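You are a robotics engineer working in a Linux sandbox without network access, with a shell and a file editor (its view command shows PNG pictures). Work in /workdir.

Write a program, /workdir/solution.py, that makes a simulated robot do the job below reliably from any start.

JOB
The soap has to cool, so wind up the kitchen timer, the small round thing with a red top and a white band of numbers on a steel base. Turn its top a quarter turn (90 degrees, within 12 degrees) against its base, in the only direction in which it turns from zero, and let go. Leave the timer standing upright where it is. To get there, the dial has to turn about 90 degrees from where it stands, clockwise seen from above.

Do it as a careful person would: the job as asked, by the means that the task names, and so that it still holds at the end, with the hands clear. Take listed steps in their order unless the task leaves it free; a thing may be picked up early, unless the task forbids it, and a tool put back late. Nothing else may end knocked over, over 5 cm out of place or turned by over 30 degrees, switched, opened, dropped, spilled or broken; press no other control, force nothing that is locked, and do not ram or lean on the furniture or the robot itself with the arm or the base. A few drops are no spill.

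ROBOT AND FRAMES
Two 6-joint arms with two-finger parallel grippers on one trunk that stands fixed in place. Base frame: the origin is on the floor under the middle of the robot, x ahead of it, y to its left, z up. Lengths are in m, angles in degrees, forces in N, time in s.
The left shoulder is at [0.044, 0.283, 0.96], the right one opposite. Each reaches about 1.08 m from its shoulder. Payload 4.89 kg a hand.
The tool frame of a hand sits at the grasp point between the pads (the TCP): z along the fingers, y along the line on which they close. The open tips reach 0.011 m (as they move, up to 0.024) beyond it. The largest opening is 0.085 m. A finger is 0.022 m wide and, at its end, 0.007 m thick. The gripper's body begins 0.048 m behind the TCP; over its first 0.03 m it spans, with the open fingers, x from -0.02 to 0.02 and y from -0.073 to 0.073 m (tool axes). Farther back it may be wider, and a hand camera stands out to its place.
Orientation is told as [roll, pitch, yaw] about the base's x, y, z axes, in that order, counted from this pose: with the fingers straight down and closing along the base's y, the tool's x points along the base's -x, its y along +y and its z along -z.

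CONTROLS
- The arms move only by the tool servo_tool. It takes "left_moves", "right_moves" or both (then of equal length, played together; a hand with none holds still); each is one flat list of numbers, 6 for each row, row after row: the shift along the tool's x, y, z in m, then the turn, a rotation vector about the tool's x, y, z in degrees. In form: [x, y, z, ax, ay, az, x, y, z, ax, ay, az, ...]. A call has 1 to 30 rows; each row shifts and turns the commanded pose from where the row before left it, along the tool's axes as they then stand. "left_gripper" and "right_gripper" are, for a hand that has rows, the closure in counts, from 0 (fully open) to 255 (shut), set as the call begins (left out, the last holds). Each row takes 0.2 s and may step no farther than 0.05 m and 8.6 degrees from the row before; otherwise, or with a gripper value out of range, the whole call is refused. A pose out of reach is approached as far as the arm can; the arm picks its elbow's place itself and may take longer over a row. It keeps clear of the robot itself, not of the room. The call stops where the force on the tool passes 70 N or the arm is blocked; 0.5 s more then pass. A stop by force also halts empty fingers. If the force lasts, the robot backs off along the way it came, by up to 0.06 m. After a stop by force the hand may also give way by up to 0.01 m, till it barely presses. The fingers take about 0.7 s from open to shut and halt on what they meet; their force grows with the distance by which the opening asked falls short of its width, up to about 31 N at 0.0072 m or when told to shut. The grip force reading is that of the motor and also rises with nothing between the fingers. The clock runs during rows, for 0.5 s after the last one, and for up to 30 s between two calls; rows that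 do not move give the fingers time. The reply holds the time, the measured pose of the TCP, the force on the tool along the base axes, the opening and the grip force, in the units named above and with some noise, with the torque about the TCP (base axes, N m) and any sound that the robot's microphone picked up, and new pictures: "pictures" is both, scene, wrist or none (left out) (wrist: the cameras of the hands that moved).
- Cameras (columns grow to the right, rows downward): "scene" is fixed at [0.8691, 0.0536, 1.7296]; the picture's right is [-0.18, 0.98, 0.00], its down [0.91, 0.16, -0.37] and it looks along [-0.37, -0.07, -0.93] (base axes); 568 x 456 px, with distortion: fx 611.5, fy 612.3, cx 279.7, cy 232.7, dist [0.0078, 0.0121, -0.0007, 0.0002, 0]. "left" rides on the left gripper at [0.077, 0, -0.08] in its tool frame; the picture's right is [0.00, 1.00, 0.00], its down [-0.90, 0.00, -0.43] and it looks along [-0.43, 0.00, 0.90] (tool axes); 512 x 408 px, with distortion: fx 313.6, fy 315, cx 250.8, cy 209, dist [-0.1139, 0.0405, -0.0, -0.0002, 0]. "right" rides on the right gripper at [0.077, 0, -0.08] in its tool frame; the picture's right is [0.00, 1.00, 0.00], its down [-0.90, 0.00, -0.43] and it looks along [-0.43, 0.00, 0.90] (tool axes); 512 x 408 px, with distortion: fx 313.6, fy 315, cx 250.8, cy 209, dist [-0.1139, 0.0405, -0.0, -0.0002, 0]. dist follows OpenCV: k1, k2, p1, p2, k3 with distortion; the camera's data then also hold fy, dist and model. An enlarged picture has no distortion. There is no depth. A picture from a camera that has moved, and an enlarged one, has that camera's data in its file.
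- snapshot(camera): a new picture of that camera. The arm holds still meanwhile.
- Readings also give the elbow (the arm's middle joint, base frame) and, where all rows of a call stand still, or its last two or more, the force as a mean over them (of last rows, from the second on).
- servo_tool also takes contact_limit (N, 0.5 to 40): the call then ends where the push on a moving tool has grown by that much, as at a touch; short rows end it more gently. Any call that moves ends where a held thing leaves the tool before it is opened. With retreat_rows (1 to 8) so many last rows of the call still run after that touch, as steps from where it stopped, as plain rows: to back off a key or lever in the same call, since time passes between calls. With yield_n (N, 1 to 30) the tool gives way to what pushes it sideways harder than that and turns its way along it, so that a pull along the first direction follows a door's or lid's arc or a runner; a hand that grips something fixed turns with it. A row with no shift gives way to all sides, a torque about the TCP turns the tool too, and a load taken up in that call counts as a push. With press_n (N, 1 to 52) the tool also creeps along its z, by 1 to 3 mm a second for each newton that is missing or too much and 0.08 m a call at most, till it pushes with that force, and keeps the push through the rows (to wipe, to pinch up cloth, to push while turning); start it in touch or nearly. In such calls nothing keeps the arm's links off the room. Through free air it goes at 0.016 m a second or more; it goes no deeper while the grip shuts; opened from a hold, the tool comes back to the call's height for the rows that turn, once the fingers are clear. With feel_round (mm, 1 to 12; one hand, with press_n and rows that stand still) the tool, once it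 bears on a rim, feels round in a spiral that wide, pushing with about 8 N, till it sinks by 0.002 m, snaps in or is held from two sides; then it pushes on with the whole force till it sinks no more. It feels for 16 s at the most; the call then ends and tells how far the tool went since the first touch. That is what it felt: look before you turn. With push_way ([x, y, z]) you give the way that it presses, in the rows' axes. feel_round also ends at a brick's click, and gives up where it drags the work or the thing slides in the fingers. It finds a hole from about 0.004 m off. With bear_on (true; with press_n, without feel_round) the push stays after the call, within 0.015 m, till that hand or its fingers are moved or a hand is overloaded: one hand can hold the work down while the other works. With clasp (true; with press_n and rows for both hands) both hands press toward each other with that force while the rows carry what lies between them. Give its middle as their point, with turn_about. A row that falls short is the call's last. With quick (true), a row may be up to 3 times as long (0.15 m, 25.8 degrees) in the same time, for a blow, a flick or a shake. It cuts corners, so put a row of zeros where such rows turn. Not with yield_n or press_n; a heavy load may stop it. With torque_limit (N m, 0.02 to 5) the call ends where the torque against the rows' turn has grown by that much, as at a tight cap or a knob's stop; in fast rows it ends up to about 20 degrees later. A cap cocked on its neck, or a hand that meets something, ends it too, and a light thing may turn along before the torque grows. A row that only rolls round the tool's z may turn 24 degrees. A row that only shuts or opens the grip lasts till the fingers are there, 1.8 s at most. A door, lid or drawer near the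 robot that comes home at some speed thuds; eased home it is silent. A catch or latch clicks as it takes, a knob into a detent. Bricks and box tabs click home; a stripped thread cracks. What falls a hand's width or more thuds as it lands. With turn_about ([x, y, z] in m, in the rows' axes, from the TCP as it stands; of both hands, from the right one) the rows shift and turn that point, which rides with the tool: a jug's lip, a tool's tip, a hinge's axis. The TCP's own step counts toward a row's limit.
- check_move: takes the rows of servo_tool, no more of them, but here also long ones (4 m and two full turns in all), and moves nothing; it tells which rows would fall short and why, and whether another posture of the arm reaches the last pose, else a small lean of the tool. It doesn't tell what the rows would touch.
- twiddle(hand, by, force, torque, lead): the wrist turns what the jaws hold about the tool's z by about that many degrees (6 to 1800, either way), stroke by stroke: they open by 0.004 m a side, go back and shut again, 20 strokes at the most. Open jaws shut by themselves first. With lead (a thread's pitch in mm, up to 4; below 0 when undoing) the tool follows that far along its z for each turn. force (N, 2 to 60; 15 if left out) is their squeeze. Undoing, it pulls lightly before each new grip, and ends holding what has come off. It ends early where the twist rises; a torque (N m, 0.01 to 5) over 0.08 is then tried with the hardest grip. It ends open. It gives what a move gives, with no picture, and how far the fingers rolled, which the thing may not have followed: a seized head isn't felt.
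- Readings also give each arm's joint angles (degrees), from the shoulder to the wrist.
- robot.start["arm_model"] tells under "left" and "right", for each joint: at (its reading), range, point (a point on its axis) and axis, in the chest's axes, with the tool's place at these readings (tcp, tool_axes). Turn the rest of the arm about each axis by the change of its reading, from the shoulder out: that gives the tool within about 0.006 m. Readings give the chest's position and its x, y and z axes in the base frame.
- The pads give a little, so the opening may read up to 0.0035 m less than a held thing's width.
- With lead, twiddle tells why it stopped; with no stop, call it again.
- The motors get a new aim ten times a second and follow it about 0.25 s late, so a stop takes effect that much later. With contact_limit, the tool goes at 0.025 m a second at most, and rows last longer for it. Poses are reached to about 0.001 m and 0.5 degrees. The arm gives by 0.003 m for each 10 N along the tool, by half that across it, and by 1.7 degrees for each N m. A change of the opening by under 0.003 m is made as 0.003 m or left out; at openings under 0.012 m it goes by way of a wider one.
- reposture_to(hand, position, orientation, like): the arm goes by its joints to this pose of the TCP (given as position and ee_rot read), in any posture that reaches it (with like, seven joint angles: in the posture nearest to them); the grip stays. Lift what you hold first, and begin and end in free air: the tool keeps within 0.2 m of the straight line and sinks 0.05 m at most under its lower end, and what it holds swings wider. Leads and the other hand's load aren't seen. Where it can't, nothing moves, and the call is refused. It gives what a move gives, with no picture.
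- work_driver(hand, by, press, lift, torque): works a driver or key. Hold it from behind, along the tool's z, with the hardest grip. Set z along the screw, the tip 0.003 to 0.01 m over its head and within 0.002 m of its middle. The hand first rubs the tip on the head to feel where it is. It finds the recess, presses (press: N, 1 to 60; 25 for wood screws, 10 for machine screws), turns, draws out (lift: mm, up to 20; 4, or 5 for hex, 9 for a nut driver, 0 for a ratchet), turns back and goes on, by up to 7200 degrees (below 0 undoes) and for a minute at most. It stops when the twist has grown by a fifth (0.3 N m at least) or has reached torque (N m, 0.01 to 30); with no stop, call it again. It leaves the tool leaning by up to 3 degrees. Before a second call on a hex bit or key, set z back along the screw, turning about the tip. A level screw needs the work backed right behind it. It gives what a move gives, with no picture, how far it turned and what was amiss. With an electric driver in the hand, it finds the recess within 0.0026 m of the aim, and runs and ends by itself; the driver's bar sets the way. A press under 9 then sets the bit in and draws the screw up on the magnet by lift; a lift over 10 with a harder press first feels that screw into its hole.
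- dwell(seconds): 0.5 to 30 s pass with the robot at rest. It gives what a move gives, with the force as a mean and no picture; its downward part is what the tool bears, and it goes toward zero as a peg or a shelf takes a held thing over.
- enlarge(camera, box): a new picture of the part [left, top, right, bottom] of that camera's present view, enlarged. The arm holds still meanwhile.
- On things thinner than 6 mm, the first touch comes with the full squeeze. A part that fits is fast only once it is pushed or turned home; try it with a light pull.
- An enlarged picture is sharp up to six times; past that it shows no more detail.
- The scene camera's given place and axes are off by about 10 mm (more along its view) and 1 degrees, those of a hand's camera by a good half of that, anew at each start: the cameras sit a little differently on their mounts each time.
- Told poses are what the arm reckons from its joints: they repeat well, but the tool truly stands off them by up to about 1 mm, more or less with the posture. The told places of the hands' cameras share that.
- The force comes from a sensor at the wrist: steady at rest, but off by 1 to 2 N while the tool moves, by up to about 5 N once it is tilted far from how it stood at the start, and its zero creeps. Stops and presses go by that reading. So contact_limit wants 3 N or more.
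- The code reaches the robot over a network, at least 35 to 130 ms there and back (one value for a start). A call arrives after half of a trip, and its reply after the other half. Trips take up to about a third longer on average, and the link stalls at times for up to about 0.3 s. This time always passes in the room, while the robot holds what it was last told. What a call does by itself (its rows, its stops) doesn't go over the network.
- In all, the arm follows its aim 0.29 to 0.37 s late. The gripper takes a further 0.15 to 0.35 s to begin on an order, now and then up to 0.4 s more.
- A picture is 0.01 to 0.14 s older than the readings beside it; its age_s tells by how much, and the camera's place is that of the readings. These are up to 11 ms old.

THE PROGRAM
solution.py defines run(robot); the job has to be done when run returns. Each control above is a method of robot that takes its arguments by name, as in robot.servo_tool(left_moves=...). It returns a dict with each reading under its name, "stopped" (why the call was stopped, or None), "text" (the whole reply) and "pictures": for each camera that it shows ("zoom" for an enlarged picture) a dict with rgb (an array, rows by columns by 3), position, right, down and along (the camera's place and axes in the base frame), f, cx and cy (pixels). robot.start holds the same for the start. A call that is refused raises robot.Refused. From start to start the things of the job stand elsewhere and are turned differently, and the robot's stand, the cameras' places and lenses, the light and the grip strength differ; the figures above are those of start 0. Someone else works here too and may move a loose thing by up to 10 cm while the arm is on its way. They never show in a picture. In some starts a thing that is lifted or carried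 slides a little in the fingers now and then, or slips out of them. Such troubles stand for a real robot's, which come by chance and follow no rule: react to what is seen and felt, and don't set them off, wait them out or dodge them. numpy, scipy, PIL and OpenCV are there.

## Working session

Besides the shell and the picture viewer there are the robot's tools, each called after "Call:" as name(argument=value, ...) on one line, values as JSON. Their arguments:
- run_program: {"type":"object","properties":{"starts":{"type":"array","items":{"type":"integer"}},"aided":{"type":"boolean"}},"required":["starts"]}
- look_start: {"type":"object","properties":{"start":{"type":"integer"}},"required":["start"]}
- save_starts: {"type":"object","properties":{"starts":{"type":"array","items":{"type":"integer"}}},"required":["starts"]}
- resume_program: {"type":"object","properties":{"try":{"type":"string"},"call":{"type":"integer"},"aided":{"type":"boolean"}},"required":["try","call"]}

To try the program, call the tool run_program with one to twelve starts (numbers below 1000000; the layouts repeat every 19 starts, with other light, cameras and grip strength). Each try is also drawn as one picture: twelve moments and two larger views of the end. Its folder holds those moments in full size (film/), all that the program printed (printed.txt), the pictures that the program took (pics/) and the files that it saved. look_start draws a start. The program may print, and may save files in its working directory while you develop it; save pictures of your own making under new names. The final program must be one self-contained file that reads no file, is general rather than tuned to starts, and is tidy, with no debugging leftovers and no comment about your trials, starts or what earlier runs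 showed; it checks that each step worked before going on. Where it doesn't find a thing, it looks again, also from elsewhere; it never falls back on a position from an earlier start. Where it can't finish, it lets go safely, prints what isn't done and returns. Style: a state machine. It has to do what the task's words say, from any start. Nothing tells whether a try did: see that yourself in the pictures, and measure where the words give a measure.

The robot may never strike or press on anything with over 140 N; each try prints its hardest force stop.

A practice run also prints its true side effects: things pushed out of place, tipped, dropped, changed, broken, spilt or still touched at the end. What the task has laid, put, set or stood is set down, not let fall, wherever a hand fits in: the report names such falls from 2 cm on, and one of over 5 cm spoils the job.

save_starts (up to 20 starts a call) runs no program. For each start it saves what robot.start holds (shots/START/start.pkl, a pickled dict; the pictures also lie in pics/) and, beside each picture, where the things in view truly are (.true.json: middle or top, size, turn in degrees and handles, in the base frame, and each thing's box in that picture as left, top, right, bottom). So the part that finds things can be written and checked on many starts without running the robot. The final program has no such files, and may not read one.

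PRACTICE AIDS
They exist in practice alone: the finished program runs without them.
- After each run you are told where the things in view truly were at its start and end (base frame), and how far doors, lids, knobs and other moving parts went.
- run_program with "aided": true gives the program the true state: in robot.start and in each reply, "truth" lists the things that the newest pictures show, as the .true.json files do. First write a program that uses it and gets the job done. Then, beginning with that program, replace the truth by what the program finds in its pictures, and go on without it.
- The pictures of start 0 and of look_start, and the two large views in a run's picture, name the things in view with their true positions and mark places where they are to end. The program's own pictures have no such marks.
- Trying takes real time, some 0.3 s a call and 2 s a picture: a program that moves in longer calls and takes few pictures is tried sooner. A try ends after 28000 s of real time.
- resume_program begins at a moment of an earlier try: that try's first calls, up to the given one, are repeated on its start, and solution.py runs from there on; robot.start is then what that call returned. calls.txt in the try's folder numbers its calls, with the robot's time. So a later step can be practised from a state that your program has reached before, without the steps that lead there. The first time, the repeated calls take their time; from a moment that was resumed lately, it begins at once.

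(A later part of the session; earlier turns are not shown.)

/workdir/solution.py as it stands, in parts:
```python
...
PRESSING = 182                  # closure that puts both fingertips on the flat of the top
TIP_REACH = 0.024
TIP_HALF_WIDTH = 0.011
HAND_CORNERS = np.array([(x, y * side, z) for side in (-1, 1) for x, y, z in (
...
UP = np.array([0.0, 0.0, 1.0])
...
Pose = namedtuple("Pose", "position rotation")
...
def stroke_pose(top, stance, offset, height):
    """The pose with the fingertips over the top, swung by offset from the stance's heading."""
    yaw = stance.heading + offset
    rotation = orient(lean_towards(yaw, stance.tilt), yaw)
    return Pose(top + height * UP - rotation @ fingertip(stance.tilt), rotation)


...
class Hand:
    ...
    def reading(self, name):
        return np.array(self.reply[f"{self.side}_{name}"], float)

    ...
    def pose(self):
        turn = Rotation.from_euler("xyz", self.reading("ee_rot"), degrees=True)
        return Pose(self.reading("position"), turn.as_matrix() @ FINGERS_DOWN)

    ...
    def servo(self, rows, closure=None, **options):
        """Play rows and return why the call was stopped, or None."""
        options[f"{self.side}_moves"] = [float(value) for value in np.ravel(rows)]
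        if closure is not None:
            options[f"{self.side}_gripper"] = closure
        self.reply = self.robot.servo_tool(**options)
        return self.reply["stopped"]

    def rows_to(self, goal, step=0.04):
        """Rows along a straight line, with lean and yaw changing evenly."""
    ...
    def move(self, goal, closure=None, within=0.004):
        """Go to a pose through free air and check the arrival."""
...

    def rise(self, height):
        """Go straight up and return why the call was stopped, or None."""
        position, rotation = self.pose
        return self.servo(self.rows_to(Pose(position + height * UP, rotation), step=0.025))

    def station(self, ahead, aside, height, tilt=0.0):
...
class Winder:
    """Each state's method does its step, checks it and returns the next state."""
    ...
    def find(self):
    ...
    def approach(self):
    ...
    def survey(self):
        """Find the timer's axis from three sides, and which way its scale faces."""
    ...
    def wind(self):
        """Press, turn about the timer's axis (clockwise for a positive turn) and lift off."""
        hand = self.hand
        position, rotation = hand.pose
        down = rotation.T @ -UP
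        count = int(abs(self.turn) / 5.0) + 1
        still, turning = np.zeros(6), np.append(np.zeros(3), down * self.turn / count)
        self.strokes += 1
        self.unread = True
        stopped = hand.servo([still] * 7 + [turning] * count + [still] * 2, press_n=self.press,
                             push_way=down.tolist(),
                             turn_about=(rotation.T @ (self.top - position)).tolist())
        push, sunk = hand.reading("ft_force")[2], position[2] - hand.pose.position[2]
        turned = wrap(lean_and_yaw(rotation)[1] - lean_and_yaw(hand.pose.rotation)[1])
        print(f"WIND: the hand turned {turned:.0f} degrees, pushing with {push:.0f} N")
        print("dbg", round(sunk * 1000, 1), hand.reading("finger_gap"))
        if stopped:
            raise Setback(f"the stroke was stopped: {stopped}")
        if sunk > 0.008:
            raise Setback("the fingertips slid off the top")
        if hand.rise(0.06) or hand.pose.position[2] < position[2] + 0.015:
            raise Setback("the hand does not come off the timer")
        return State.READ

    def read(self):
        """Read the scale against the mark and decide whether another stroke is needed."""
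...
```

Call:
run_program(starts=[0,1,3,4,6,7,10,14,16,18])

```text
start 0: the program ran to its end; ended at 42 s after 31 calls; force stops 0; side effects: none; picture: runs/008_start0/film.png
truly, at the start (base frame, m): dial middle [0.748, 0.021, 0.948], turned to 0.0 degrees (shut 0.0, open 355.0); kitchen timer middle [0.748, 0.021, 0.917], turned 16.0 degrees; kitchen scale tare button middle [0.974, 0.28, 0.919], slid to -0.0 (shut 0.0, open 0.002)
truly, at the end (base frame, m): dial middle [0.748, 0.021, 0.948], turned to 90.5 degrees (shut 0.0, open 355.0)
truly, parts that move: dial turns from 0 (shut) to 355 (open) degrees: 0 at the start, 0 to 92.1 on the way, 90.5 at the end; kitchen scale tare button slides from 0 (shut) to 2 (open) mm: -0 at the start, -0 to -0 on the way, -0 at the end
FIND: the scene camera sees the timer at [0.762 0.018 0.957]
SURVEY: top at [0.7478 0.0216 0.9566], mark at -74 degrees, left hand leaning 0 degrees
dbg 0.21 [-0.8  4.8  2.3 -3.2 -1.5 -0.5]
dbg touch 0.83 [ 0.  -0.2 -6.4]
WIND: the hand turned 92 degrees, pushing with 27 N
dbg 0.5 0.0249
READ: the dial stands at 91.0 degrees
dbg 194.5 285.5
Done: the timer is wound to 91 degrees.

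start 1: the program ran to its end; ended at 42 s after 28 calls; force stops 0; side effects: none; picture: runs/008_start1/film.png
truly, at the start (base frame, m): dial middle [0.732, -0.146, 0.948], turned to 0.0 degrees (shut 0.0, open 355.0); kitchen timer middle [0.732, -0.146, 0.917], turned 96.0 degrees; soap mould middle [0.955, -0.375, 0.914], turned -90.0 degrees; soap mould middle [0.955, -0.5, 0.914], turned -90.0 degrees; soap mould middle [1.055, -0.375, 0.914], turned -90.0 degrees; soap mould middle [1.055, -0.5, 0.914], turned -90.0 degrees
truly, at the end (base frame, m): dial middle [0.732, -0.146, 0.948], turned to 90.7 degrees (shut 0.0, open 355.0)
truly, parts that move: dial turns from 0 (shut) to 355 (open) degrees: 0 at the start, 0 to 92.5 on the way, 90.7 at the end
FIND: the scene camera sees the timer at [ 0.727 -0.16   0.98 ]
SURVEY: top at [ 0.7321 -0.1457  0.9573], mark at 6 degrees, right hand leaning 0 degrees
dbg 0.23 [ 6.7 -1.3 -0.6  0.7  4.7 -0.1]
dbg touch 0.83 [-0.3  0.4 -5.2]
WIND: the hand turned 93 degrees, pushing with 26 N
dbg 0.2 0.0244
READ: the dial stands at 92.2 degrees
dbg 273.5 5.75
Done: the timer is wound to 92 degrees.

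start 3: the program ran to its end; ended at 46 s after 40 calls; force stops 0; side effects: none; picture: runs/008_start3/film.png
truly, at the start (base frame, m): dial middle [0.747, -0.178, 0.948], turned to 0.0 degrees (shut 0.0, open 355.0); kitchen timer middle [0.747, -0.178, 0.917], turned 114.0 degrees
truly, at the end (base frame, m): dial middle [0.748, -0.178, 0.948], turned to 88.1 degrees (shut 0.0, open 355.0)
truly, parts that move: dial turns from 0 (shut) to 355 (open) degrees: 0 at the start, 0 to 90.2 on the way, 88.1 at the end; kitchen scale tare button slides from 0 (shut) to 2 (open) mm: -0 at the start, -0 to -0 on the way, -0 at the end
FIND: the scene camera sees the timer at [ 0.755 -0.163  0.949]
SURVEY: top at [ 0.747  -0.1778  0.9647], mark at 24 degrees, right hand leaning 0 degrees
dbg 0.23 [5.2 1.5 0.7 0.3 4.  0.1]
dbg touch 0.79 [ 0.2 -0.2  2.2]
WIND: the hand turned 93 degrees, pushing with 26 N
dbg 0.8 0.0221
WIND: the hand does not come off the timer
FIND: the right camera sees the timer at [ 0.743 -0.182  0.965]
READ: the dial stands at 89.2 degrees
dbg 294.5 23.75
Done: the timer is wound to 89 degrees.

start 4: the program ran to its end; ended at 44 s after 35 calls; force stops 0; side effects: none; picture: runs/008_start4/film.png
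truly, at the start (base frame, m): dial middle [0.803, 0.017, 0.948], turned to 0.0 degrees (shut 0.0, open 355.0); kitchen timer middle [0.803, 0.017, 0.917], turned 135.0 degrees
truly, at the end (base frame, m): dial middle [0.803, 0.017, 0.948], turned to 90.5 degrees (shut 0.0, open 355.0)
truly, parts that move: dial turns from 0 (shut) to 355 (open) degrees: 0 at the start, 0 to 92.5 on the way, 90.5 at the end; kitchen scale tare button slides from 0 (shut) to 2 (open) mm: -0 at the start, -0 to -0 on the way, -0 at the end
FIND: the scene camera sees the timer at [0.794 0.032 0.963]
SURVEY: top at [0.8025 0.0171 0.961 ], mark at 44 degrees, left hand leaning 15 degrees
dbg 0.17 [-1.3  3.7  2.8 -2.2 -1.5 -0.8]
dbg touch 1.0 [ 0.5 -0.3 -1.2]
WIND: the hand turned 93 degrees, pushing with 26 N
dbg 0.7 0.0256
WIND: the hand does not come off the timer
FIND: the scene camera sees the timer at [0.794 0.032 0.961]
READ: the dial stands at 91.0 degrees
dbg 312.5 43.5
Done: the timer is wound to 90 degrees.

start 6: the program ran to its end; ended at 39 s after 28 calls; force stops 0; side effects: none; picture: runs/008_start6/film.png
truly, at the start (base frame, m): dial middle [0.764, 0.266, 0.948], turned to 0.0 degrees (shut 0.0, open 355.0); kitchen timer middle [0.764, 0.266, 0.917], turned 111.0 degrees
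truly, at the end (base frame, m): dial middle [0.764, 0.266, 0.948], turned to 91.2 degrees (shut 0.0, open 355.0)
truly, parts that move: dial turns from 0 (shut) to 355 (open) degrees: 0 at the start, 0 to 92.6 on the way, 91.2 at the end; kitchen scale tare button slides from 0 (shut) to 2 (open) mm: -0 at the start, -0 to -0 on the way, -0 at the end
FIND: the scene camera sees the timer at [0.766 0.272 0.961]
SURVEY: top at [0.7642 0.2652 0.9555], mark at 21 degrees, left hand leaning 0 degrees
dbg 0.16 [ 2.8 -1.7 -0.9  1.   2.   0.1]
dbg touch 0.83 [ 0.6  0.3 -7.1]
WIND: the hand turned 93 degrees, pushing with 27 N
dbg 0.4 0.0248
READ: the dial stands at 92.2 degrees
dbg 288.5 20.75
Done: the timer is wound to 92 degrees.

start 7: the program ran to its end; ended at 46 s after 36 calls; force stops 0; side effects: none; picture: runs/008_start7/film.png
truly, at the start (base frame, m): dial middle [0.737, 0.277, 0.948], turned to 0.0 degrees (shut 0.0, open 355.0); kitchen timer middle [0.737, 0.277, 0.917], turned 111.0 degrees
truly, at the end (base frame, m): dial middle [0.738, 0.277, 0.948], turned to 88.4 degrees (shut 0.0, open 355.0); kitchen timer middle [0.738, 0.277, 0.917], turned 110.0 degrees
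truly, parts that move: dial turns from 0 (shut) to 355 (open) degrees: 0 at the start, 0 to 90.6 on the way, 88.4 at the end; kitchen scale tare button slides from 0 (shut) to 2 (open) mm: -0 at the start, -0 to -0 on the way, -0 at the end
FIND: the scene camera sees the timer at [0.741 0.261 0.954]
SURVEY: top at [0.7366 0.2763 0.9601], mark at 21 degrees, left hand leaning 0 degrees
dbg 0.22 [ 1.2  2.1  1.  -1.1  1.4  0.3]
dbg touch 0.83 [-0.2  0.7 -3. ]
WIND: the hand turned 93 degrees, pushing with 27 N
dbg 0.4 0.0216
WIND: the hand does not come off the timer
FIND: the left camera sees the timer at [0.734 0.278 0.96 ]
READ: the dial stands at 89.2 degrees
dbg 291.0 20.25
Done: the timer is wound to 89 degrees.

start 10: the program ran to its end; ended at 44 s after 39 calls; force stops 0; side effects: none; picture: runs/008_start10/film.png
truly, at the start (base frame, m): dial middle [0.744, 0.094, 0.948], turned to 0.0 degrees (shut 0.0, open 355.0); kitchen timer middle [0.744, 0.094, 0.917], turned -101.0 degrees; kitchen scale tare button middle [0.974, 0.28, 0.919], slid to -0.0 (shut 0.0, open 0.002)
truly, at the end (base frame, m): dial middle [0.745, 0.094, 0.948], turned to 89.3 degrees (shut 0.0, open 355.0)
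truly, parts that move: dial turns from 0 (shut) to 355 (open) degrees: 0 at the start, 0 to 91.1 on the way, 89.3 at the end; kitchen scale tare button slides from 0 (shut) to 2 (open) mm: -0 at the start, -0 to -0 on the way, -0 at the end
FIND: the scene camera sees the timer at [0.733 0.107 0.966]
SURVEY: top at [0.7449 0.0937 0.9672], mark at 169 degrees, left hand leaning 0 degrees
dbg 0.26 [ 5.6 -1.  -0.3  0.9  3.8 -0.1]
dbg touch 0.79 [-0.6  0.   5.2]
WIND: the hand turned 93 degrees, pushing with 26 N
dbg 0.1 0.0216
WIND: the hand does not come off the timer
FIND: the left camera sees the timer at [0.739 0.09  0.968]
READ: the dial stands at 90.5 degrees
dbg 78.5 169.0
Done: the timer is wound to 90 degrees.

start 14: the program ran to its end; ended at 42 s after 35 calls; force stops 0; side effects: none; picture: runs/008_start14/film.png
truly, at the start (base frame, m): dial middle [0.878, -0.081, 0.948], turned to 0.0 degrees (shut 0.0, open 355.0)
truly, at the end (base frame, m): dial middle [0.878, -0.081, 0.948], turned to 90.1 degrees (shut 0.0, open 355.0)
truly, parts that move: dial turns from 0 (shut) to 355 (open) degrees: 0 at the start, 0 to 91.9 on the way, 90.1 at the end; kitchen scale tare button slides from 0 (shut) to 2 (open) mm: -0 at the start, -0 to -0 on the way, -0 at the end
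FIND: the scene camera sees the timer at [ 0.889 -0.078  0.975]
SURVEY: top at [ 0.8782 -0.0812  0.967 ], mark at 132 degrees, right hand leaning 15 degrees
dbg 0.2 [-1.1  1.3  1.3 -1.  -1.3 -0.5]
dbg touch 0.88 [-0.1  0.8  4.5]
WIND: the hand turned 93 degrees, pushing with 25 N
dbg 1.7 0.0309
WIND: the hand does not come off the timer
FIND: the right camera sees the timer at [ 0.877 -0.079  0.967]
READ: the dial stands at 90.5 degrees
dbg 41.5 132.0
Done: the timer is wound to 90 degrees.

start 16: the program ran to its end; ended at 43 s after 28 calls; force stops 0; side effects: none; picture: runs/008_start16/film.png
truly, at the start (base frame, m): dial middle [0.861, 0.16, 0.948], turned to 0.0 degrees (shut 0.0, open 355.0)
truly, at the end (base frame, m): dial middle [0.861, 0.16, 0.948], turned to 89.4 degrees (shut 0.0, open 355.0)
truly, parts that move: dial turns from 0 (shut) to 355 (open) degrees: 0 at the start, 0 to 91 on the way, 89.4 at the end; kitchen scale tare button slides from 0 (shut) to 2 (open) mm: -0 at the start, -0 to -0 on the way, -0 at the end
FIND: the scene camera sees the timer at [0.859 0.157 0.971]
SURVEY: top at [0.8609 0.1605 0.9645], mark at 3 degrees, left hand leaning 15 degrees
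dbg 0.17 [-2.5  7.   6.1 -3.8 -2.9 -1.3]
dbg touch 1.0 [ 0.  -0.1  2.1]
WIND: the hand turned 93 degrees, pushing with 25 N
dbg 0.8 0.0232
READ: the dial stands at 90.0 degrees
dbg 271.5 1.5
Done: the timer is wound to 89 degrees.

start 18: the program ran to its end; ended at 37 s after 28 calls; force stops 0; side effects: none; picture: runs/008_start18/film.png
truly, at the start (base frame, m): dial middle [0.9, -0.096, 0.948], turned to 0.0 degrees (shut 0.0, open 355.0)
truly, at the end (base frame, m): dial middle [0.9, -0.096, 0.948], turned to 91.2 degrees (shut 0.0, open 355.0)
truly, parts that move: dial turns from 0 (shut) to 355 (open) degrees: 0 at the start, 0 to 92.4 on the way, 91.2 at the end; kitchen scale tare button slides from 0 (shut) to 2 (open) mm: -0 at the start, -0 to -0 on the way, -0 at the end
FIND: the scene camera sees the timer at [ 0.89  -0.11   0.965]
SURVEY: top at [ 0.9001 -0.0957  0.9656], mark at 92 degrees, right hand leaning 25 degrees
dbg 0.2 [ 4.5 -0.4 -0.4 -0.4  2.6  0.2]
dbg touch 1.0 [-0.3  0.8  3. ]
WIND: the hand turned 93 degrees, pushing with 26 N
dbg 0.5 0.0248
READ: the dial stands at 91.8 degrees
dbg 0.0 91.75
Done: the timer is wound to 91 degrees.
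```

```bash
cd /workdir; cut -c1-260 runs/008_start3/calls.txt | sed -n 14,32p; echo; cut -c1-260 runs/008_start1/calls.txt | sed -n 16,24p
```

```text
14 10.9 s snapshot
15 11.0 s enlarge
16 13.3 s servo_tool
17 13.3 s snapshot
18 13.4 s enlarge
19 15.1 s servo_tool
20 15.9 s servo_tool
21 20.0 s servo_tool
22 20.1 s snapshot
23 26.3 s servo_tool
24 27.4 s servo_tool
25 28.8 s servo_tool
26 31.3 s servo_tool
27 31.3 s snapshot
28 31.4 s snapshot
29 31.4 s snapshot
30 31.5 s enlarge
31 33.8 s servo_tool
32 33.8 s snapshot

16 15.0 s servo_tool
17 16.0 s servo_tool
18 19.3 s servo_tool
19 19.5 s snapshot
20 25.9 s servo_tool
21 27.2 s servo_tool
22 28.9 s servo_tool
23 29.0 s snapshot
24 29.1 s enlarge
```

View /workdir/runs/008_start18/film.png

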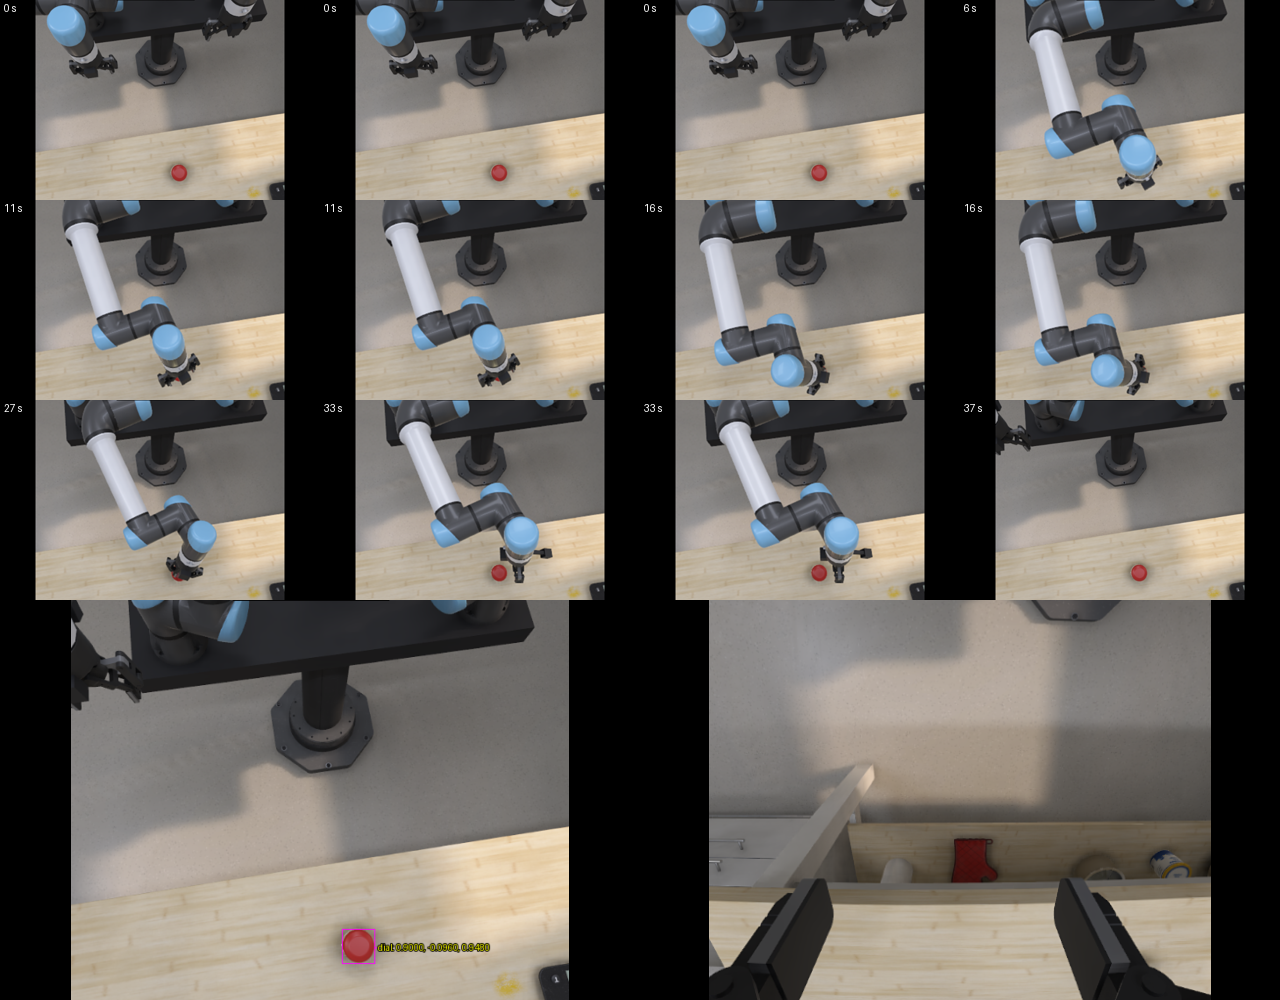

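```bash
cd /workdir; cp solution.py v2.py; python3 - <<'E'
s=open('solution.py').read()
s=s.replace('''        if hand.rise(0.06) or hand.pose.position[2] < position[2] + 0.015:
''','''        st = hand.rise(0.06)
        print("dbg rise", st, position, hand.pose.position, hand.reading("ft_force"), hand.reply["text"][:400])
        if st or hand.pose.position[2] < position[2] + 0.015:
''')
open('solution.py','w').write(s)
E
```

```text
(no output)
```

Call:
run_program(starts=[3,10])

```text
start 3: the program ran to its end; ended at 46 s after 40 calls; force stops 0; side effects: none; picture: runs/009_start3/film.png
truly, at the start (base frame, m): dial middle [0.747, -0.178, 0.948], turned to 0.0 degrees (shut 0.0, open 355.0); kitchen timer middle [0.747, -0.178, 0.917], turned 114.0 degrees
truly, at the end (base frame, m): dial middle [0.748, -0.178, 0.948], turned to 90.0 degrees (shut 0.0, open 355.0)
truly, parts that move: dial turns from 0 (shut) to 355 (open) degrees: 0 at the start, 0 to 92.1 on the way, 90 at the end; kitchen scale tare button slides from 0 (shut) to 2 (open) mm: -0 at the start, -0 to -0 on the way, -0 at the end
FIND: the scene camera sees the timer at [ 0.755 -0.163  0.949]
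SURVEY: top at [ 0.747  -0.1778  0.9647], mark at 24 degrees, right hand leaning 0 degrees
dbg 0.17 [ 5.3  1.4  0.7 -0.1  3.8  0. ]
dbg touch 0.83 [-0.2  0.8  2. ]
WIND: the hand turned 93 degrees, pushing with 27 N
dbg 0.7 0.0235
dbg rise stopped in row 3 (right hand): the held thing left the tool; the commanded pose is now the measured one [ 0.7472 -0.1784  0.9859] [ 0.747  -0.1772  1.0223] [ 0.3  0.1 -0.2] time_s: 27.5
left_position: [0.4505, 0.4506, 1.2]
left_ee_rot: [0.0, 0.0, 0.0]
left_ft_force: [0.5, -1.3, 0.0]
left_ft_torque: [0.17, 0.08, 0.0]
left_finger_gap: 0.0851
left_gripper_force: 0.2
left_joint angles: [-24.5, -16.0, 0.0, 95.2, 79.2, 90.0, -24.5]
left_elbow: [-0.0441, 0.365, 1.3681]
right_position: [0.747, -0.1772, 1.0223]
right_ee_rot: [0.0, 0.2, -27.5]
right_ft_force: [0.3, 0.1, -0.2]

WIND: the hand does not come off the timer
FIND: the right camera sees the timer at [ 0.743 -0.182  0.965]
READ: the dial stands at 90.8 degrees
dbg 293.0 23.75
Done: the timer is wound to 90 degrees.

start 10: the program ran to its end; ended at 45 s after 39 calls; force stops 0; side effects: none; picture: runs/009_start10/film.png
truly, at the start (base frame, m): dial middle [0.744, 0.094, 0.948], turned to 0.0 degrees (shut 0.0, open 355.0); kitchen timer middle [0.744, 0.094, 0.917], turned -101.0 degrees; kitchen scale tare button middle [0.974, 0.28, 0.919], slid to -0.0 (shut 0.0, open 0.002)
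truly, at the end (base frame, m): dial middle [0.745, 0.094, 0.948], turned to 90.7 degrees (shut 0.0, open 355.0)
truly, parts that move: dial turns from 0 (shut) to 355 (open) degrees: 0 at the start, 0 to 92.5 on the way, 90.7 at the end; kitchen scale tare button slides from 0 (shut) to 2 (open) mm: -0 at the start, -0 to -0 on the way, -0 at the end
FIND: the scene camera sees the timer at [0.733 0.107 0.966]
SURVEY: top at [0.745  0.0937 0.9672], mark at 169 degrees, left hand leaning 0 degrees
dbg 0.28 [ 5.6 -1.  -0.3  0.8  4.  -0.2]
dbg touch 0.83 [-0.9  0.9  5.4]
WIND: the hand turned 93 degrees, pushing with 24 N
dbg 0.9 0.0288
dbg rise stopped in row 3 (left hand): the held thing left the tool; the commanded pose is now the measured one [0.7456 0.0932 0.9855] [0.7445 0.0928 1.0114] [-0.2 -0.3 -0.3] time_s: 29.8
left_position: [0.7445, 0.0928, 1.0114]
left_ee_rot: [0.3, 0.0, -72.4]
left_ft_force: [-0.2, -0.3, -0.3]
left_ft_torque: [0.05, -0.02, -0.03]
left_finger_gap: 0.0229
left_gripper_force: 0.1
left_joint angles: [15.4, 37.0, 0.0, 59.7, 97.1, 90.2, -57.0]
left_elbow: [0.3049, 0.345, 1.2991]
right_position: [0.4505, -0.4496, 1.1999]
right_ee_rot: [0.0, 0.0, 0.0]
right_ft_force: [-0.4, 0.2,
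WIND: the hand does not come off the timer
FIND: the left camera sees the timer at [0.739 0.09  0.968]
READ: the dial stands at 91.5 degrees
dbg 78.0 169.5
Done: the timer is wound to 91 degrees.
```

```bash
cd /workdir; cp v2.py main.py; python3 - <<'E'
s=open('main.py').read()
s=s.replace('''    def rise(self, height):
        """Go straight up and return why the call was stopped, or None."""
        position, rotation = self.pose
        return self.servo(self.rows_to(Pose(position + height * UP, rotation), step=0.025))
''','''    def rise(self, height, closure=None):
        """Go straight up and return why the call was stopped, or None."""
        position, rotation = self.pose
        rows = self.rows_to(Pose(position + height * UP, rotation), step=0.025)
        return self.servo(rows, closure)
''')
s=s.replace("TIP_REACH = 0.024\n","LETTING_GO = 165\nTIP_REACH = 0.024\n")
s=s.replace('''        if hand.rise(0.06) or hand.pose.position[2] < position[2] + 0.015:
''','''        print("dbg rise", hand.rise(0.06, LETTING_GO))
        if hand.pose.position[2] < position[2] + 0.015:
''')
open('main.py','w').write(s)
E
cat > exp6.py <<'E'
def T(r):
    d={t['name']:t for t in r['truth']}
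    return d['dial']
def run(robot):
    w=Winder(robot);w.find();w.approach();w.survey();hand=w.hand;out=[]
    print('tilt',w.stance.tilt)
    for k,(F,g) in enumerate(((18,182),(26,182),(26,198),(34,198),(34,182),(15,198))):
        turn=(1 if k%3<2 else -1)*80;turn=80 if k<3 else -80
        if k==5:turn=80
        n0=T(hand.reply)['now'];t0=w.now
        w.top[:2]=T(hand.reply)['centre'][:2]
        hand.move(stroke_pose(w.top,w.stance,turn/2,0.02),g)
        hand.servo(hand.rows_to(stroke_pose(w.top,w.stance,turn/2,-0.02),0.004),contact_limit=4)
        position,rotation=hand.pose;down=rotation.T@-UP;still=np.zeros(6)
        hand.servo([still]*7+[np.append(np.zeros(3),down*turn/16)]*16+[still]*2,press_n=F,push_way=down.tolist(),turn_about=(rotation.T@(w.top-position)).tolist())
        s='%dN/%d: gap %.1f gf %.0f sunk %.1f'%(F,g,hand.reading('finger_gap')*1000,hand.reading('gripper_force'),(position[2]-hand.pose.position[2])*1000)
        st=hand.rise(0.06,g-17)
        print(s,'eff %.2f'%((T(hand.reply)['now']-n0+(0.1*(w.now-t0) if k else 0))/turn),'STOP' if st else '')
    hand.servo(np.zeros((5,6)),255);print('grip',hand.reading('gripper_force'))
E
cat main.py exp6.py | grep -v 'print("dbg' > solution.py
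```

```text
(no output)
```

Call:
run_program(starts=[14,8,10,100,101,102,103,104], aided=true)

```text
start 14: the program ran to its end; ended at 89 s after 40 calls; force stops 0; side effects: none; picture: runs/010_start14/film.png
truly, at the start (base frame, m): dial middle [0.878, -0.081, 0.948], turned to 0.0 degrees (shut 0.0, open 355.0)
truly, at the end (base frame, m): dial middle [0.879, -0.081, 0.948], turned to 147.8 degrees (shut 0.0, open 355.0); kitchen timer middle [0.879, -0.081, 0.917], turned -139.0 degrees; glass measuring jug middle [1.071, -0.169, 0.954], turned 106.0 degrees; stirring spoon middle [1.101, -0.151, 0.965], turned 168.0 degrees; small dish middle [1.162, 0.013, 0.916], turned -90.0 degrees; teaspoon middle [1.1, 0.125, 0.907], turned 5.0 degrees; soap mould middle [1.005, -0.425, 0.914], turned -90.0 degrees; wooden spatula middle [1.285, -0.12, 0.906], turned -88.0 degrees; soap mould middle [1.105, -0.425, 0.914], turned -90.0 degrees
truly, parts that move: dial turns from 0 (shut) to 355 (open) degrees: 0 at the start, 0 to 232 on the way, 147.8 at the end; kitchen scale tare button slides from 0 (shut) to 2 (open) mm: -0 at the start, -0 to -0 on the way, -0 at the end
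FIND: the scene camera sees the timer at [ 0.889 -0.078  0.975]
SURVEY: top at [ 0.8782 -0.0815  0.9674], mark at 132 degrees, right hand leaning 15 degrees
tilt 15.0
18N/182: gap 24.5 gf 1 sunk 0.6 eff 0.98 
26N/182: gap 21.1 gf 2 sunk 0.2 eff 0.99 
26N/198: gap 16.0 gf 2 sunk 0.3 eff 0.96 
34N/198: gap 16.7 gf 3 sunk 0.9 eff 0.95 
34N/182: gap 31.6 gf 7 sunk 2.5 eff 0.95 STOP
15N/198: gap 18.7 gf 0 sunk 0.0 eff 0.89 
grip 20.2

start 8: the program ran to its end; ended at 87 s after 40 calls; force stops 0; side effects: none; picture: runs/010_start8/film.png
truly, at the start (base frame, m): dial middle [0.681, -0.212, 0.948], turned to 0.0 degrees (shut 0.0, open 355.0); kitchen timer middle [0.681, -0.212, 0.917], turned -143.0 degrees
truly, at the end (base frame, m): dial middle [0.684, -0.212, 0.948], turned to 152.1 degrees (shut 0.0, open 355.0); kitchen timer middle [0.684, -0.212, 0.917], turned -143.0 degrees; glass measuring jug middle [1.021, -0.119, 0.954], turned 106.0 degrees
truly, parts that move: dial turns from 0 (shut) to 355 (open) degrees: 0 at the start, 0 to 232.5 on the way, 152.1 at the end
FIND: the scene camera sees the timer at [ 0.684 -0.22   0.993]
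SURVEY: top at [ 0.6806 -0.2134  0.9685], mark at 127 degrees, right hand leaning 0 degrees
tilt 0.0
18N/182: gap 20.7 gf 1 sunk 0.3 eff 0.97 
26N/182: gap 23.1 gf 2 sunk 0.5 eff 0.98 
26N/198: gap 11.6 gf 5 sunk 0.3 eff 0.98 
34N/198: gap 17.7 gf 4 sunk 0.5 eff 0.98 
34N/182: gap 21.6 gf 9 sunk 0.3 eff 0.97 
15N/198: gap 19.2 gf 1 sunk 0.6 eff 1.00 
grip 17.4

start 10: the program ran to its end; ended at 88 s after 43 calls; force stops 0; side effects: none; picture: runs/010_start10/film.png
truly, at the start (base frame, m): dial middle [0.744, 0.094, 0.948], turned to 0.0 degrees (shut 0.0, open 355.0); kitchen timer middle [0.744, 0.094, 0.917], turned -101.0 degrees; kitchen scale tare button middle [0.974, 0.28, 0.919], slid to -0.0 (shut 0.0, open 0.002)
truly, at the end (base frame, m): dial middle [0.745, 0.094, 0.948], turned to 150.9 degrees (shut 0.0, open 355.0); kitchen timer middle [0.745, 0.094, 0.917], turned -102.0 degrees; kitchen scale tare button middle [0.974, 0.28, 0.919], slid to -0.0 (shut 0.0, open 0.002); glass measuring jug middle [1.071, -0.119, 0.954], turned 106.0 degrees; stirring spoon middle [1.101, -0.101, 0.965], turned 168.0 degrees; teaspoon middle [1.1, 0.175, 0.907], turned 5.0 degrees; kitchen scale middle [1.06, 0.335, 0.909], turned -90.0 degrees; small dish middle [1.162, 0.063, 0.916], turned -90.0 degrees
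truly, parts that move: dial turns from 0 (shut) to 355 (open) degrees: 0 at the start, 0 to 233.2 on the way, 150.9 at the end; kitchen scale tare button slides from 0 (shut) to 2 (open) mm: -0 at the start, -0 to -0 on the way, -0 at the end
FIND: the scene camera sees the timer at [0.733 0.107 0.966]
SURVEY: top at [0.7449 0.0938 0.9672], mark at 169 degrees, left hand leaning 0 degrees
tilt 0.0
18N/182: gap 24.4 gf 1 sunk 0.2 eff 0.99 
26N/182: gap 23.1 gf 3 sunk 0.6 eff 0.95 
26N/198: gap 20.0 gf 1 sunk 0.6 eff 1.00 
34N/198: gap 20.0 gf 3 sunk 0.5 eff 0.99 
34N/182: gap 23.1 gf 7 sunk 0.3 eff 0.99 
15N/198: gap 19.6 gf 1 sunk 0.2 eff 1.00 
grip 25.1

start 100: the program ran to its end; ended at 85 s after 40 calls; force stops 0; side effects: none; picture: runs/010_start100/film.png
truly, at the start (base frame, m): dial middle [0.739, 0.26, 0.948], turned to 0.0 degrees (shut 0.0, open 355.0); kitchen timer middle [0.739, 0.26, 0.917], turned 99.0 degrees
truly, at the end (base frame, m): dial middle [0.74, 0.26, 0.948], turned to 152.3 degrees (shut 0.0, open 355.0); kitchen timer middle [0.74, 0.26, 0.917], turned 98.0 degrees; kitchen scale tare button middle [0.974, 0.28, 0.919], slid to -0.0 (shut 0.0, open 0.002); kitchen scale middle [1.06, 0.335, 0.909], turned -90.0 degrees; teaspoon middle [1.1, 0.175, 0.907], turned 5.0 degrees
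truly, parts that move: dial turns from 0 (shut) to 355 (open) degrees: 0 at the start, 0 to 234.6 on the way, 152.3 at the end; kitchen scale tare button slides from 0 (shut) to 2 (open) mm: -0 at the start, -0 to -0 on the way, -0 at the end
FIND: the scene camera sees the timer at [0.737 0.261 0.962]
SURVEY: top at [0.7386 0.2593 0.9607], mark at 8 degrees, left hand leaning 0 degrees
tilt 0.0
18N/182: gap 19.9 gf 4 sunk 0.1 eff 0.99 
26N/182: gap 21.6 gf 3 sunk 0.3 eff 0.97 
26N/198: gap 19.7 gf 1 sunk 0.4 eff 1.00 
34N/198: gap 16.8 gf 3 sunk 0.4 eff 0.98 
34N/182: gap 23.5 gf 5 sunk 0.5 eff 0.99 
15N/198: gap 19.2 gf 1 sunk 0.3 eff 0.99 
grip 22.0

start 101: the program ran to its end; ended at 90 s after 43 calls; force stops 0; side effects: none; picture: runs/010_start101/film.png
truly, at the start (base frame, m): dial middle [0.764, 0.266, 0.948], turned to 0.0 degrees (shut 0.0, open 355.0); kitchen timer middle [0.764, 0.266, 0.917], turned 111.0 degrees
truly, at the end (base frame, m): dial middle [0.765, 0.266, 0.948], turned to 155.5 degrees (shut 0.0, open 355.0); kitchen timer middle [0.765, 0.266, 0.917], turned 111.0 degrees; kitchen scale tare button middle [1.024, 0.33, 0.919], slid to -0.0 (shut 0.0, open 0.002); kitchen scale middle [1.11, 0.385, 0.909], turned -90.0 degrees
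truly, parts that move: dial turns from 0 (shut) to 355 (open) degrees: 0 at the start, 0 to 236.9 on the way, 155.5 at the end; kitchen scale tare button slides from 0 (shut) to 2 (open) mm: -0 at the start, -0 to -0 on the way, -0 at the end
FIND: the scene camera sees the timer at [0.788 0.265 0.97 ]
SURVEY: top at [0.7642 0.2651 0.9655], mark at 22 degrees, left hand leaning 0 degrees
tilt 0.0
18N/182: gap 22.3 gf 2 sunk 0.2 eff 0.99 
26N/182: gap 25.2 gf 3 sunk 0.5 eff 1.00 
26N/198: gap 19.4 gf 2 sunk 0.4 eff 1.00 
34N/198: gap 19.4 gf 3 sunk 0.4 eff 0.98 
34N/182: gap 24.8 gf 4 sunk 0.8 eff 0.98 
15N/198: gap 18.7 gf 1 sunk 0.2 eff 1.00 
grip 33.6

start 102: the program ran to its end; ended at 90 s after 40 calls; force stops 0; side effects: none; picture: runs/010_start102/film.png
truly, at the start (base frame, m): dial middle [0.737, 0.277, 0.948], turned to 0.0 degrees (shut 0.0, open 355.0); kitchen timer middle [0.737, 0.277, 0.917], turned 111.0 degrees
truly, at the end (base frame, m): dial middle [0.737, 0.277, 0.948], turned to 96.8 degrees (shut 0.0, open 355.0); kitchen timer middle [0.737, 0.277, 0.917], turned 108.0 degrees; kitchen scale middle [1.06, 0.335, 0.909], turned -90.0 degrees; teaspoon middle [1.1, 0.175, 0.907], turned 5.0 degrees
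truly, parts that move: dial turns from 0 (shut) to 355 (open) degrees: 0 at the start, 0 to 235.9 on the way, 96.8 at the end; kitchen scale tare button slides from 0 (shut) to 2 (open) mm: -0 at the start, -0 to -0 on the way, -0 at the end
FIND: the scene camera sees the timer at [0.731 0.268 0.92 ]
SURVEY: top at [0.7365 0.277  0.9665], mark at 20 degrees, left hand leaning 0 degrees
tilt 0.0
18N/182: gap 24.8 gf 1 sunk 0.2 eff 0.98 
26N/182: gap 24.8 gf 3 sunk 0.5 eff 1.00 
26N/198: gap 19.5 gf 2 sunk 0.1 eff 1.00 
34N/198: gap 18.5 gf 2 sunk 0.5 eff 0.98 
34N/182: gap 22.7 gf 8 sunk 0.4 eff 0.97 
15N/198: gap 19.2 gf 1 sunk 0.3 eff 0.26 
grip 26.6

start 103: the program ran to its end; ended at 91 s after 43 calls; force stops 0; side effects: none; picture: runs/010_start103/film.png
truly, at the start (base frame, m): dial middle [0.681, -0.212, 0.948], turned to 0.0 degrees (shut 0.0, open 355.0); kitchen timer middle [0.681, -0.212, 0.917], turned -143.0 degrees
truly, at the end (base frame, m): dial middle [0.683, -0.212, 0.948], turned to 155.6 degrees (shut 0.0, open 355.0); kitchen timer middle [0.683, -0.212, 0.917], turned -143.0 degrees; glass measuring jug middle [1.021, -0.119, 0.954], turned 106.0 degrees
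truly, parts that move: dial turns from 0 (shut) to 355 (open) degrees: 0 at the start, 0 to 236.8 on the way, 155.6 at the end
FIND: the scene camera sees the timer at [ 0.715 -0.218  0.982]
SURVEY: top at [ 0.6814 -0.2122  0.9678], mark at 127 degrees, right hand leaning 0 degrees
tilt 0.0
18N/182: gap 25.1 gf 2 sunk 0.4 eff 0.99 
26N/182: gap 22.8 gf 2 sunk 0.5 eff 1.00 
26N/198: gap 15.8 gf 1 sunk 0.3 eff 1.00 
34N/198: gap 16.5 gf 3 sunk 0.4 eff 0.98 
34N/182: gap 22.8 gf 5 sunk 0.6 eff 0.98 
15N/198: gap 18.8 gf 1 sunk 0.3 eff 1.00 
grip 19.7

start 104: the program ran to its end; ended at 92 s after 40 calls; force stops 0; side effects: none; picture: runs/010_start104/film.png
truly, at the start (base frame, m): dial middle [0.82, 0.217, 0.948], turned to 0.0 degrees (shut 0.0, open 355.0); kitchen timer middle [0.82, 0.217, 0.917], turned -68.0 degrees; kitchen scale tare button middle [0.924, 0.28, 0.919], slid to -0.0 (shut 0.0, open 0.002)
truly, at the end (base frame, m): dial middle [0.821, 0.217, 0.948], turned to 111.2 degrees (shut 0.0, open 355.0); kitchen timer middle [0.821, 0.217, 0.917], turned -70.0 degrees; kitchen scale tare button middle [0.924, 0.28, 0.919], slid to -0.0 (shut 0.0, open 0.002); kitchen scale middle [1.01, 0.335, 0.909], turned -90.0 degrees; teaspoon middle [1.05, 0.175, 0.907], turned 5.0 degrees; small dish middle [1.112, 0.063, 0.916], turned -90.0 degrees; glass measuring jug middle [1.021, -0.119, 0.954], turned 106.0 degrees
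truly, parts that move: dial turns from 0 (shut) to 355 (open) degrees: 0 at the start, 0 to 228.4 on the way, 111.2 at the end; kitchen scale tare button slides from 0 (shut) to 2 (open) mm: -0 at the start, -0 to -0 on the way, -0 at the end; microwave start button slides from 0 (shut) to 2 (open) mm: -0 at the start, -0 to -0 on the way, -0 at the end
FIND: the scene camera sees the timer at [0.832 0.212 0.969]
SURVEY: top at [0.8196 0.2177 0.9698], mark at -158 degrees, left hand leaning 0 degrees
tilt 0.0
18N/182: gap 24.3 gf 1 sunk 0.5 eff 0.98 
26N/182: gap 21.1 gf 3 sunk 0.8 eff 0.93 
26N/198: gap 16.0 gf 3 sunk 0.3 eff 0.97 
34N/198: gap 18.2 gf 5 sunk 1.0 eff 0.95 
34N/182: gap 22.7 gf 4 sunk 0.4 eff 0.97 
15N/198: gap 19.2 gf 1 sunk 0.2 eff 0.51 
grip 25.6
```

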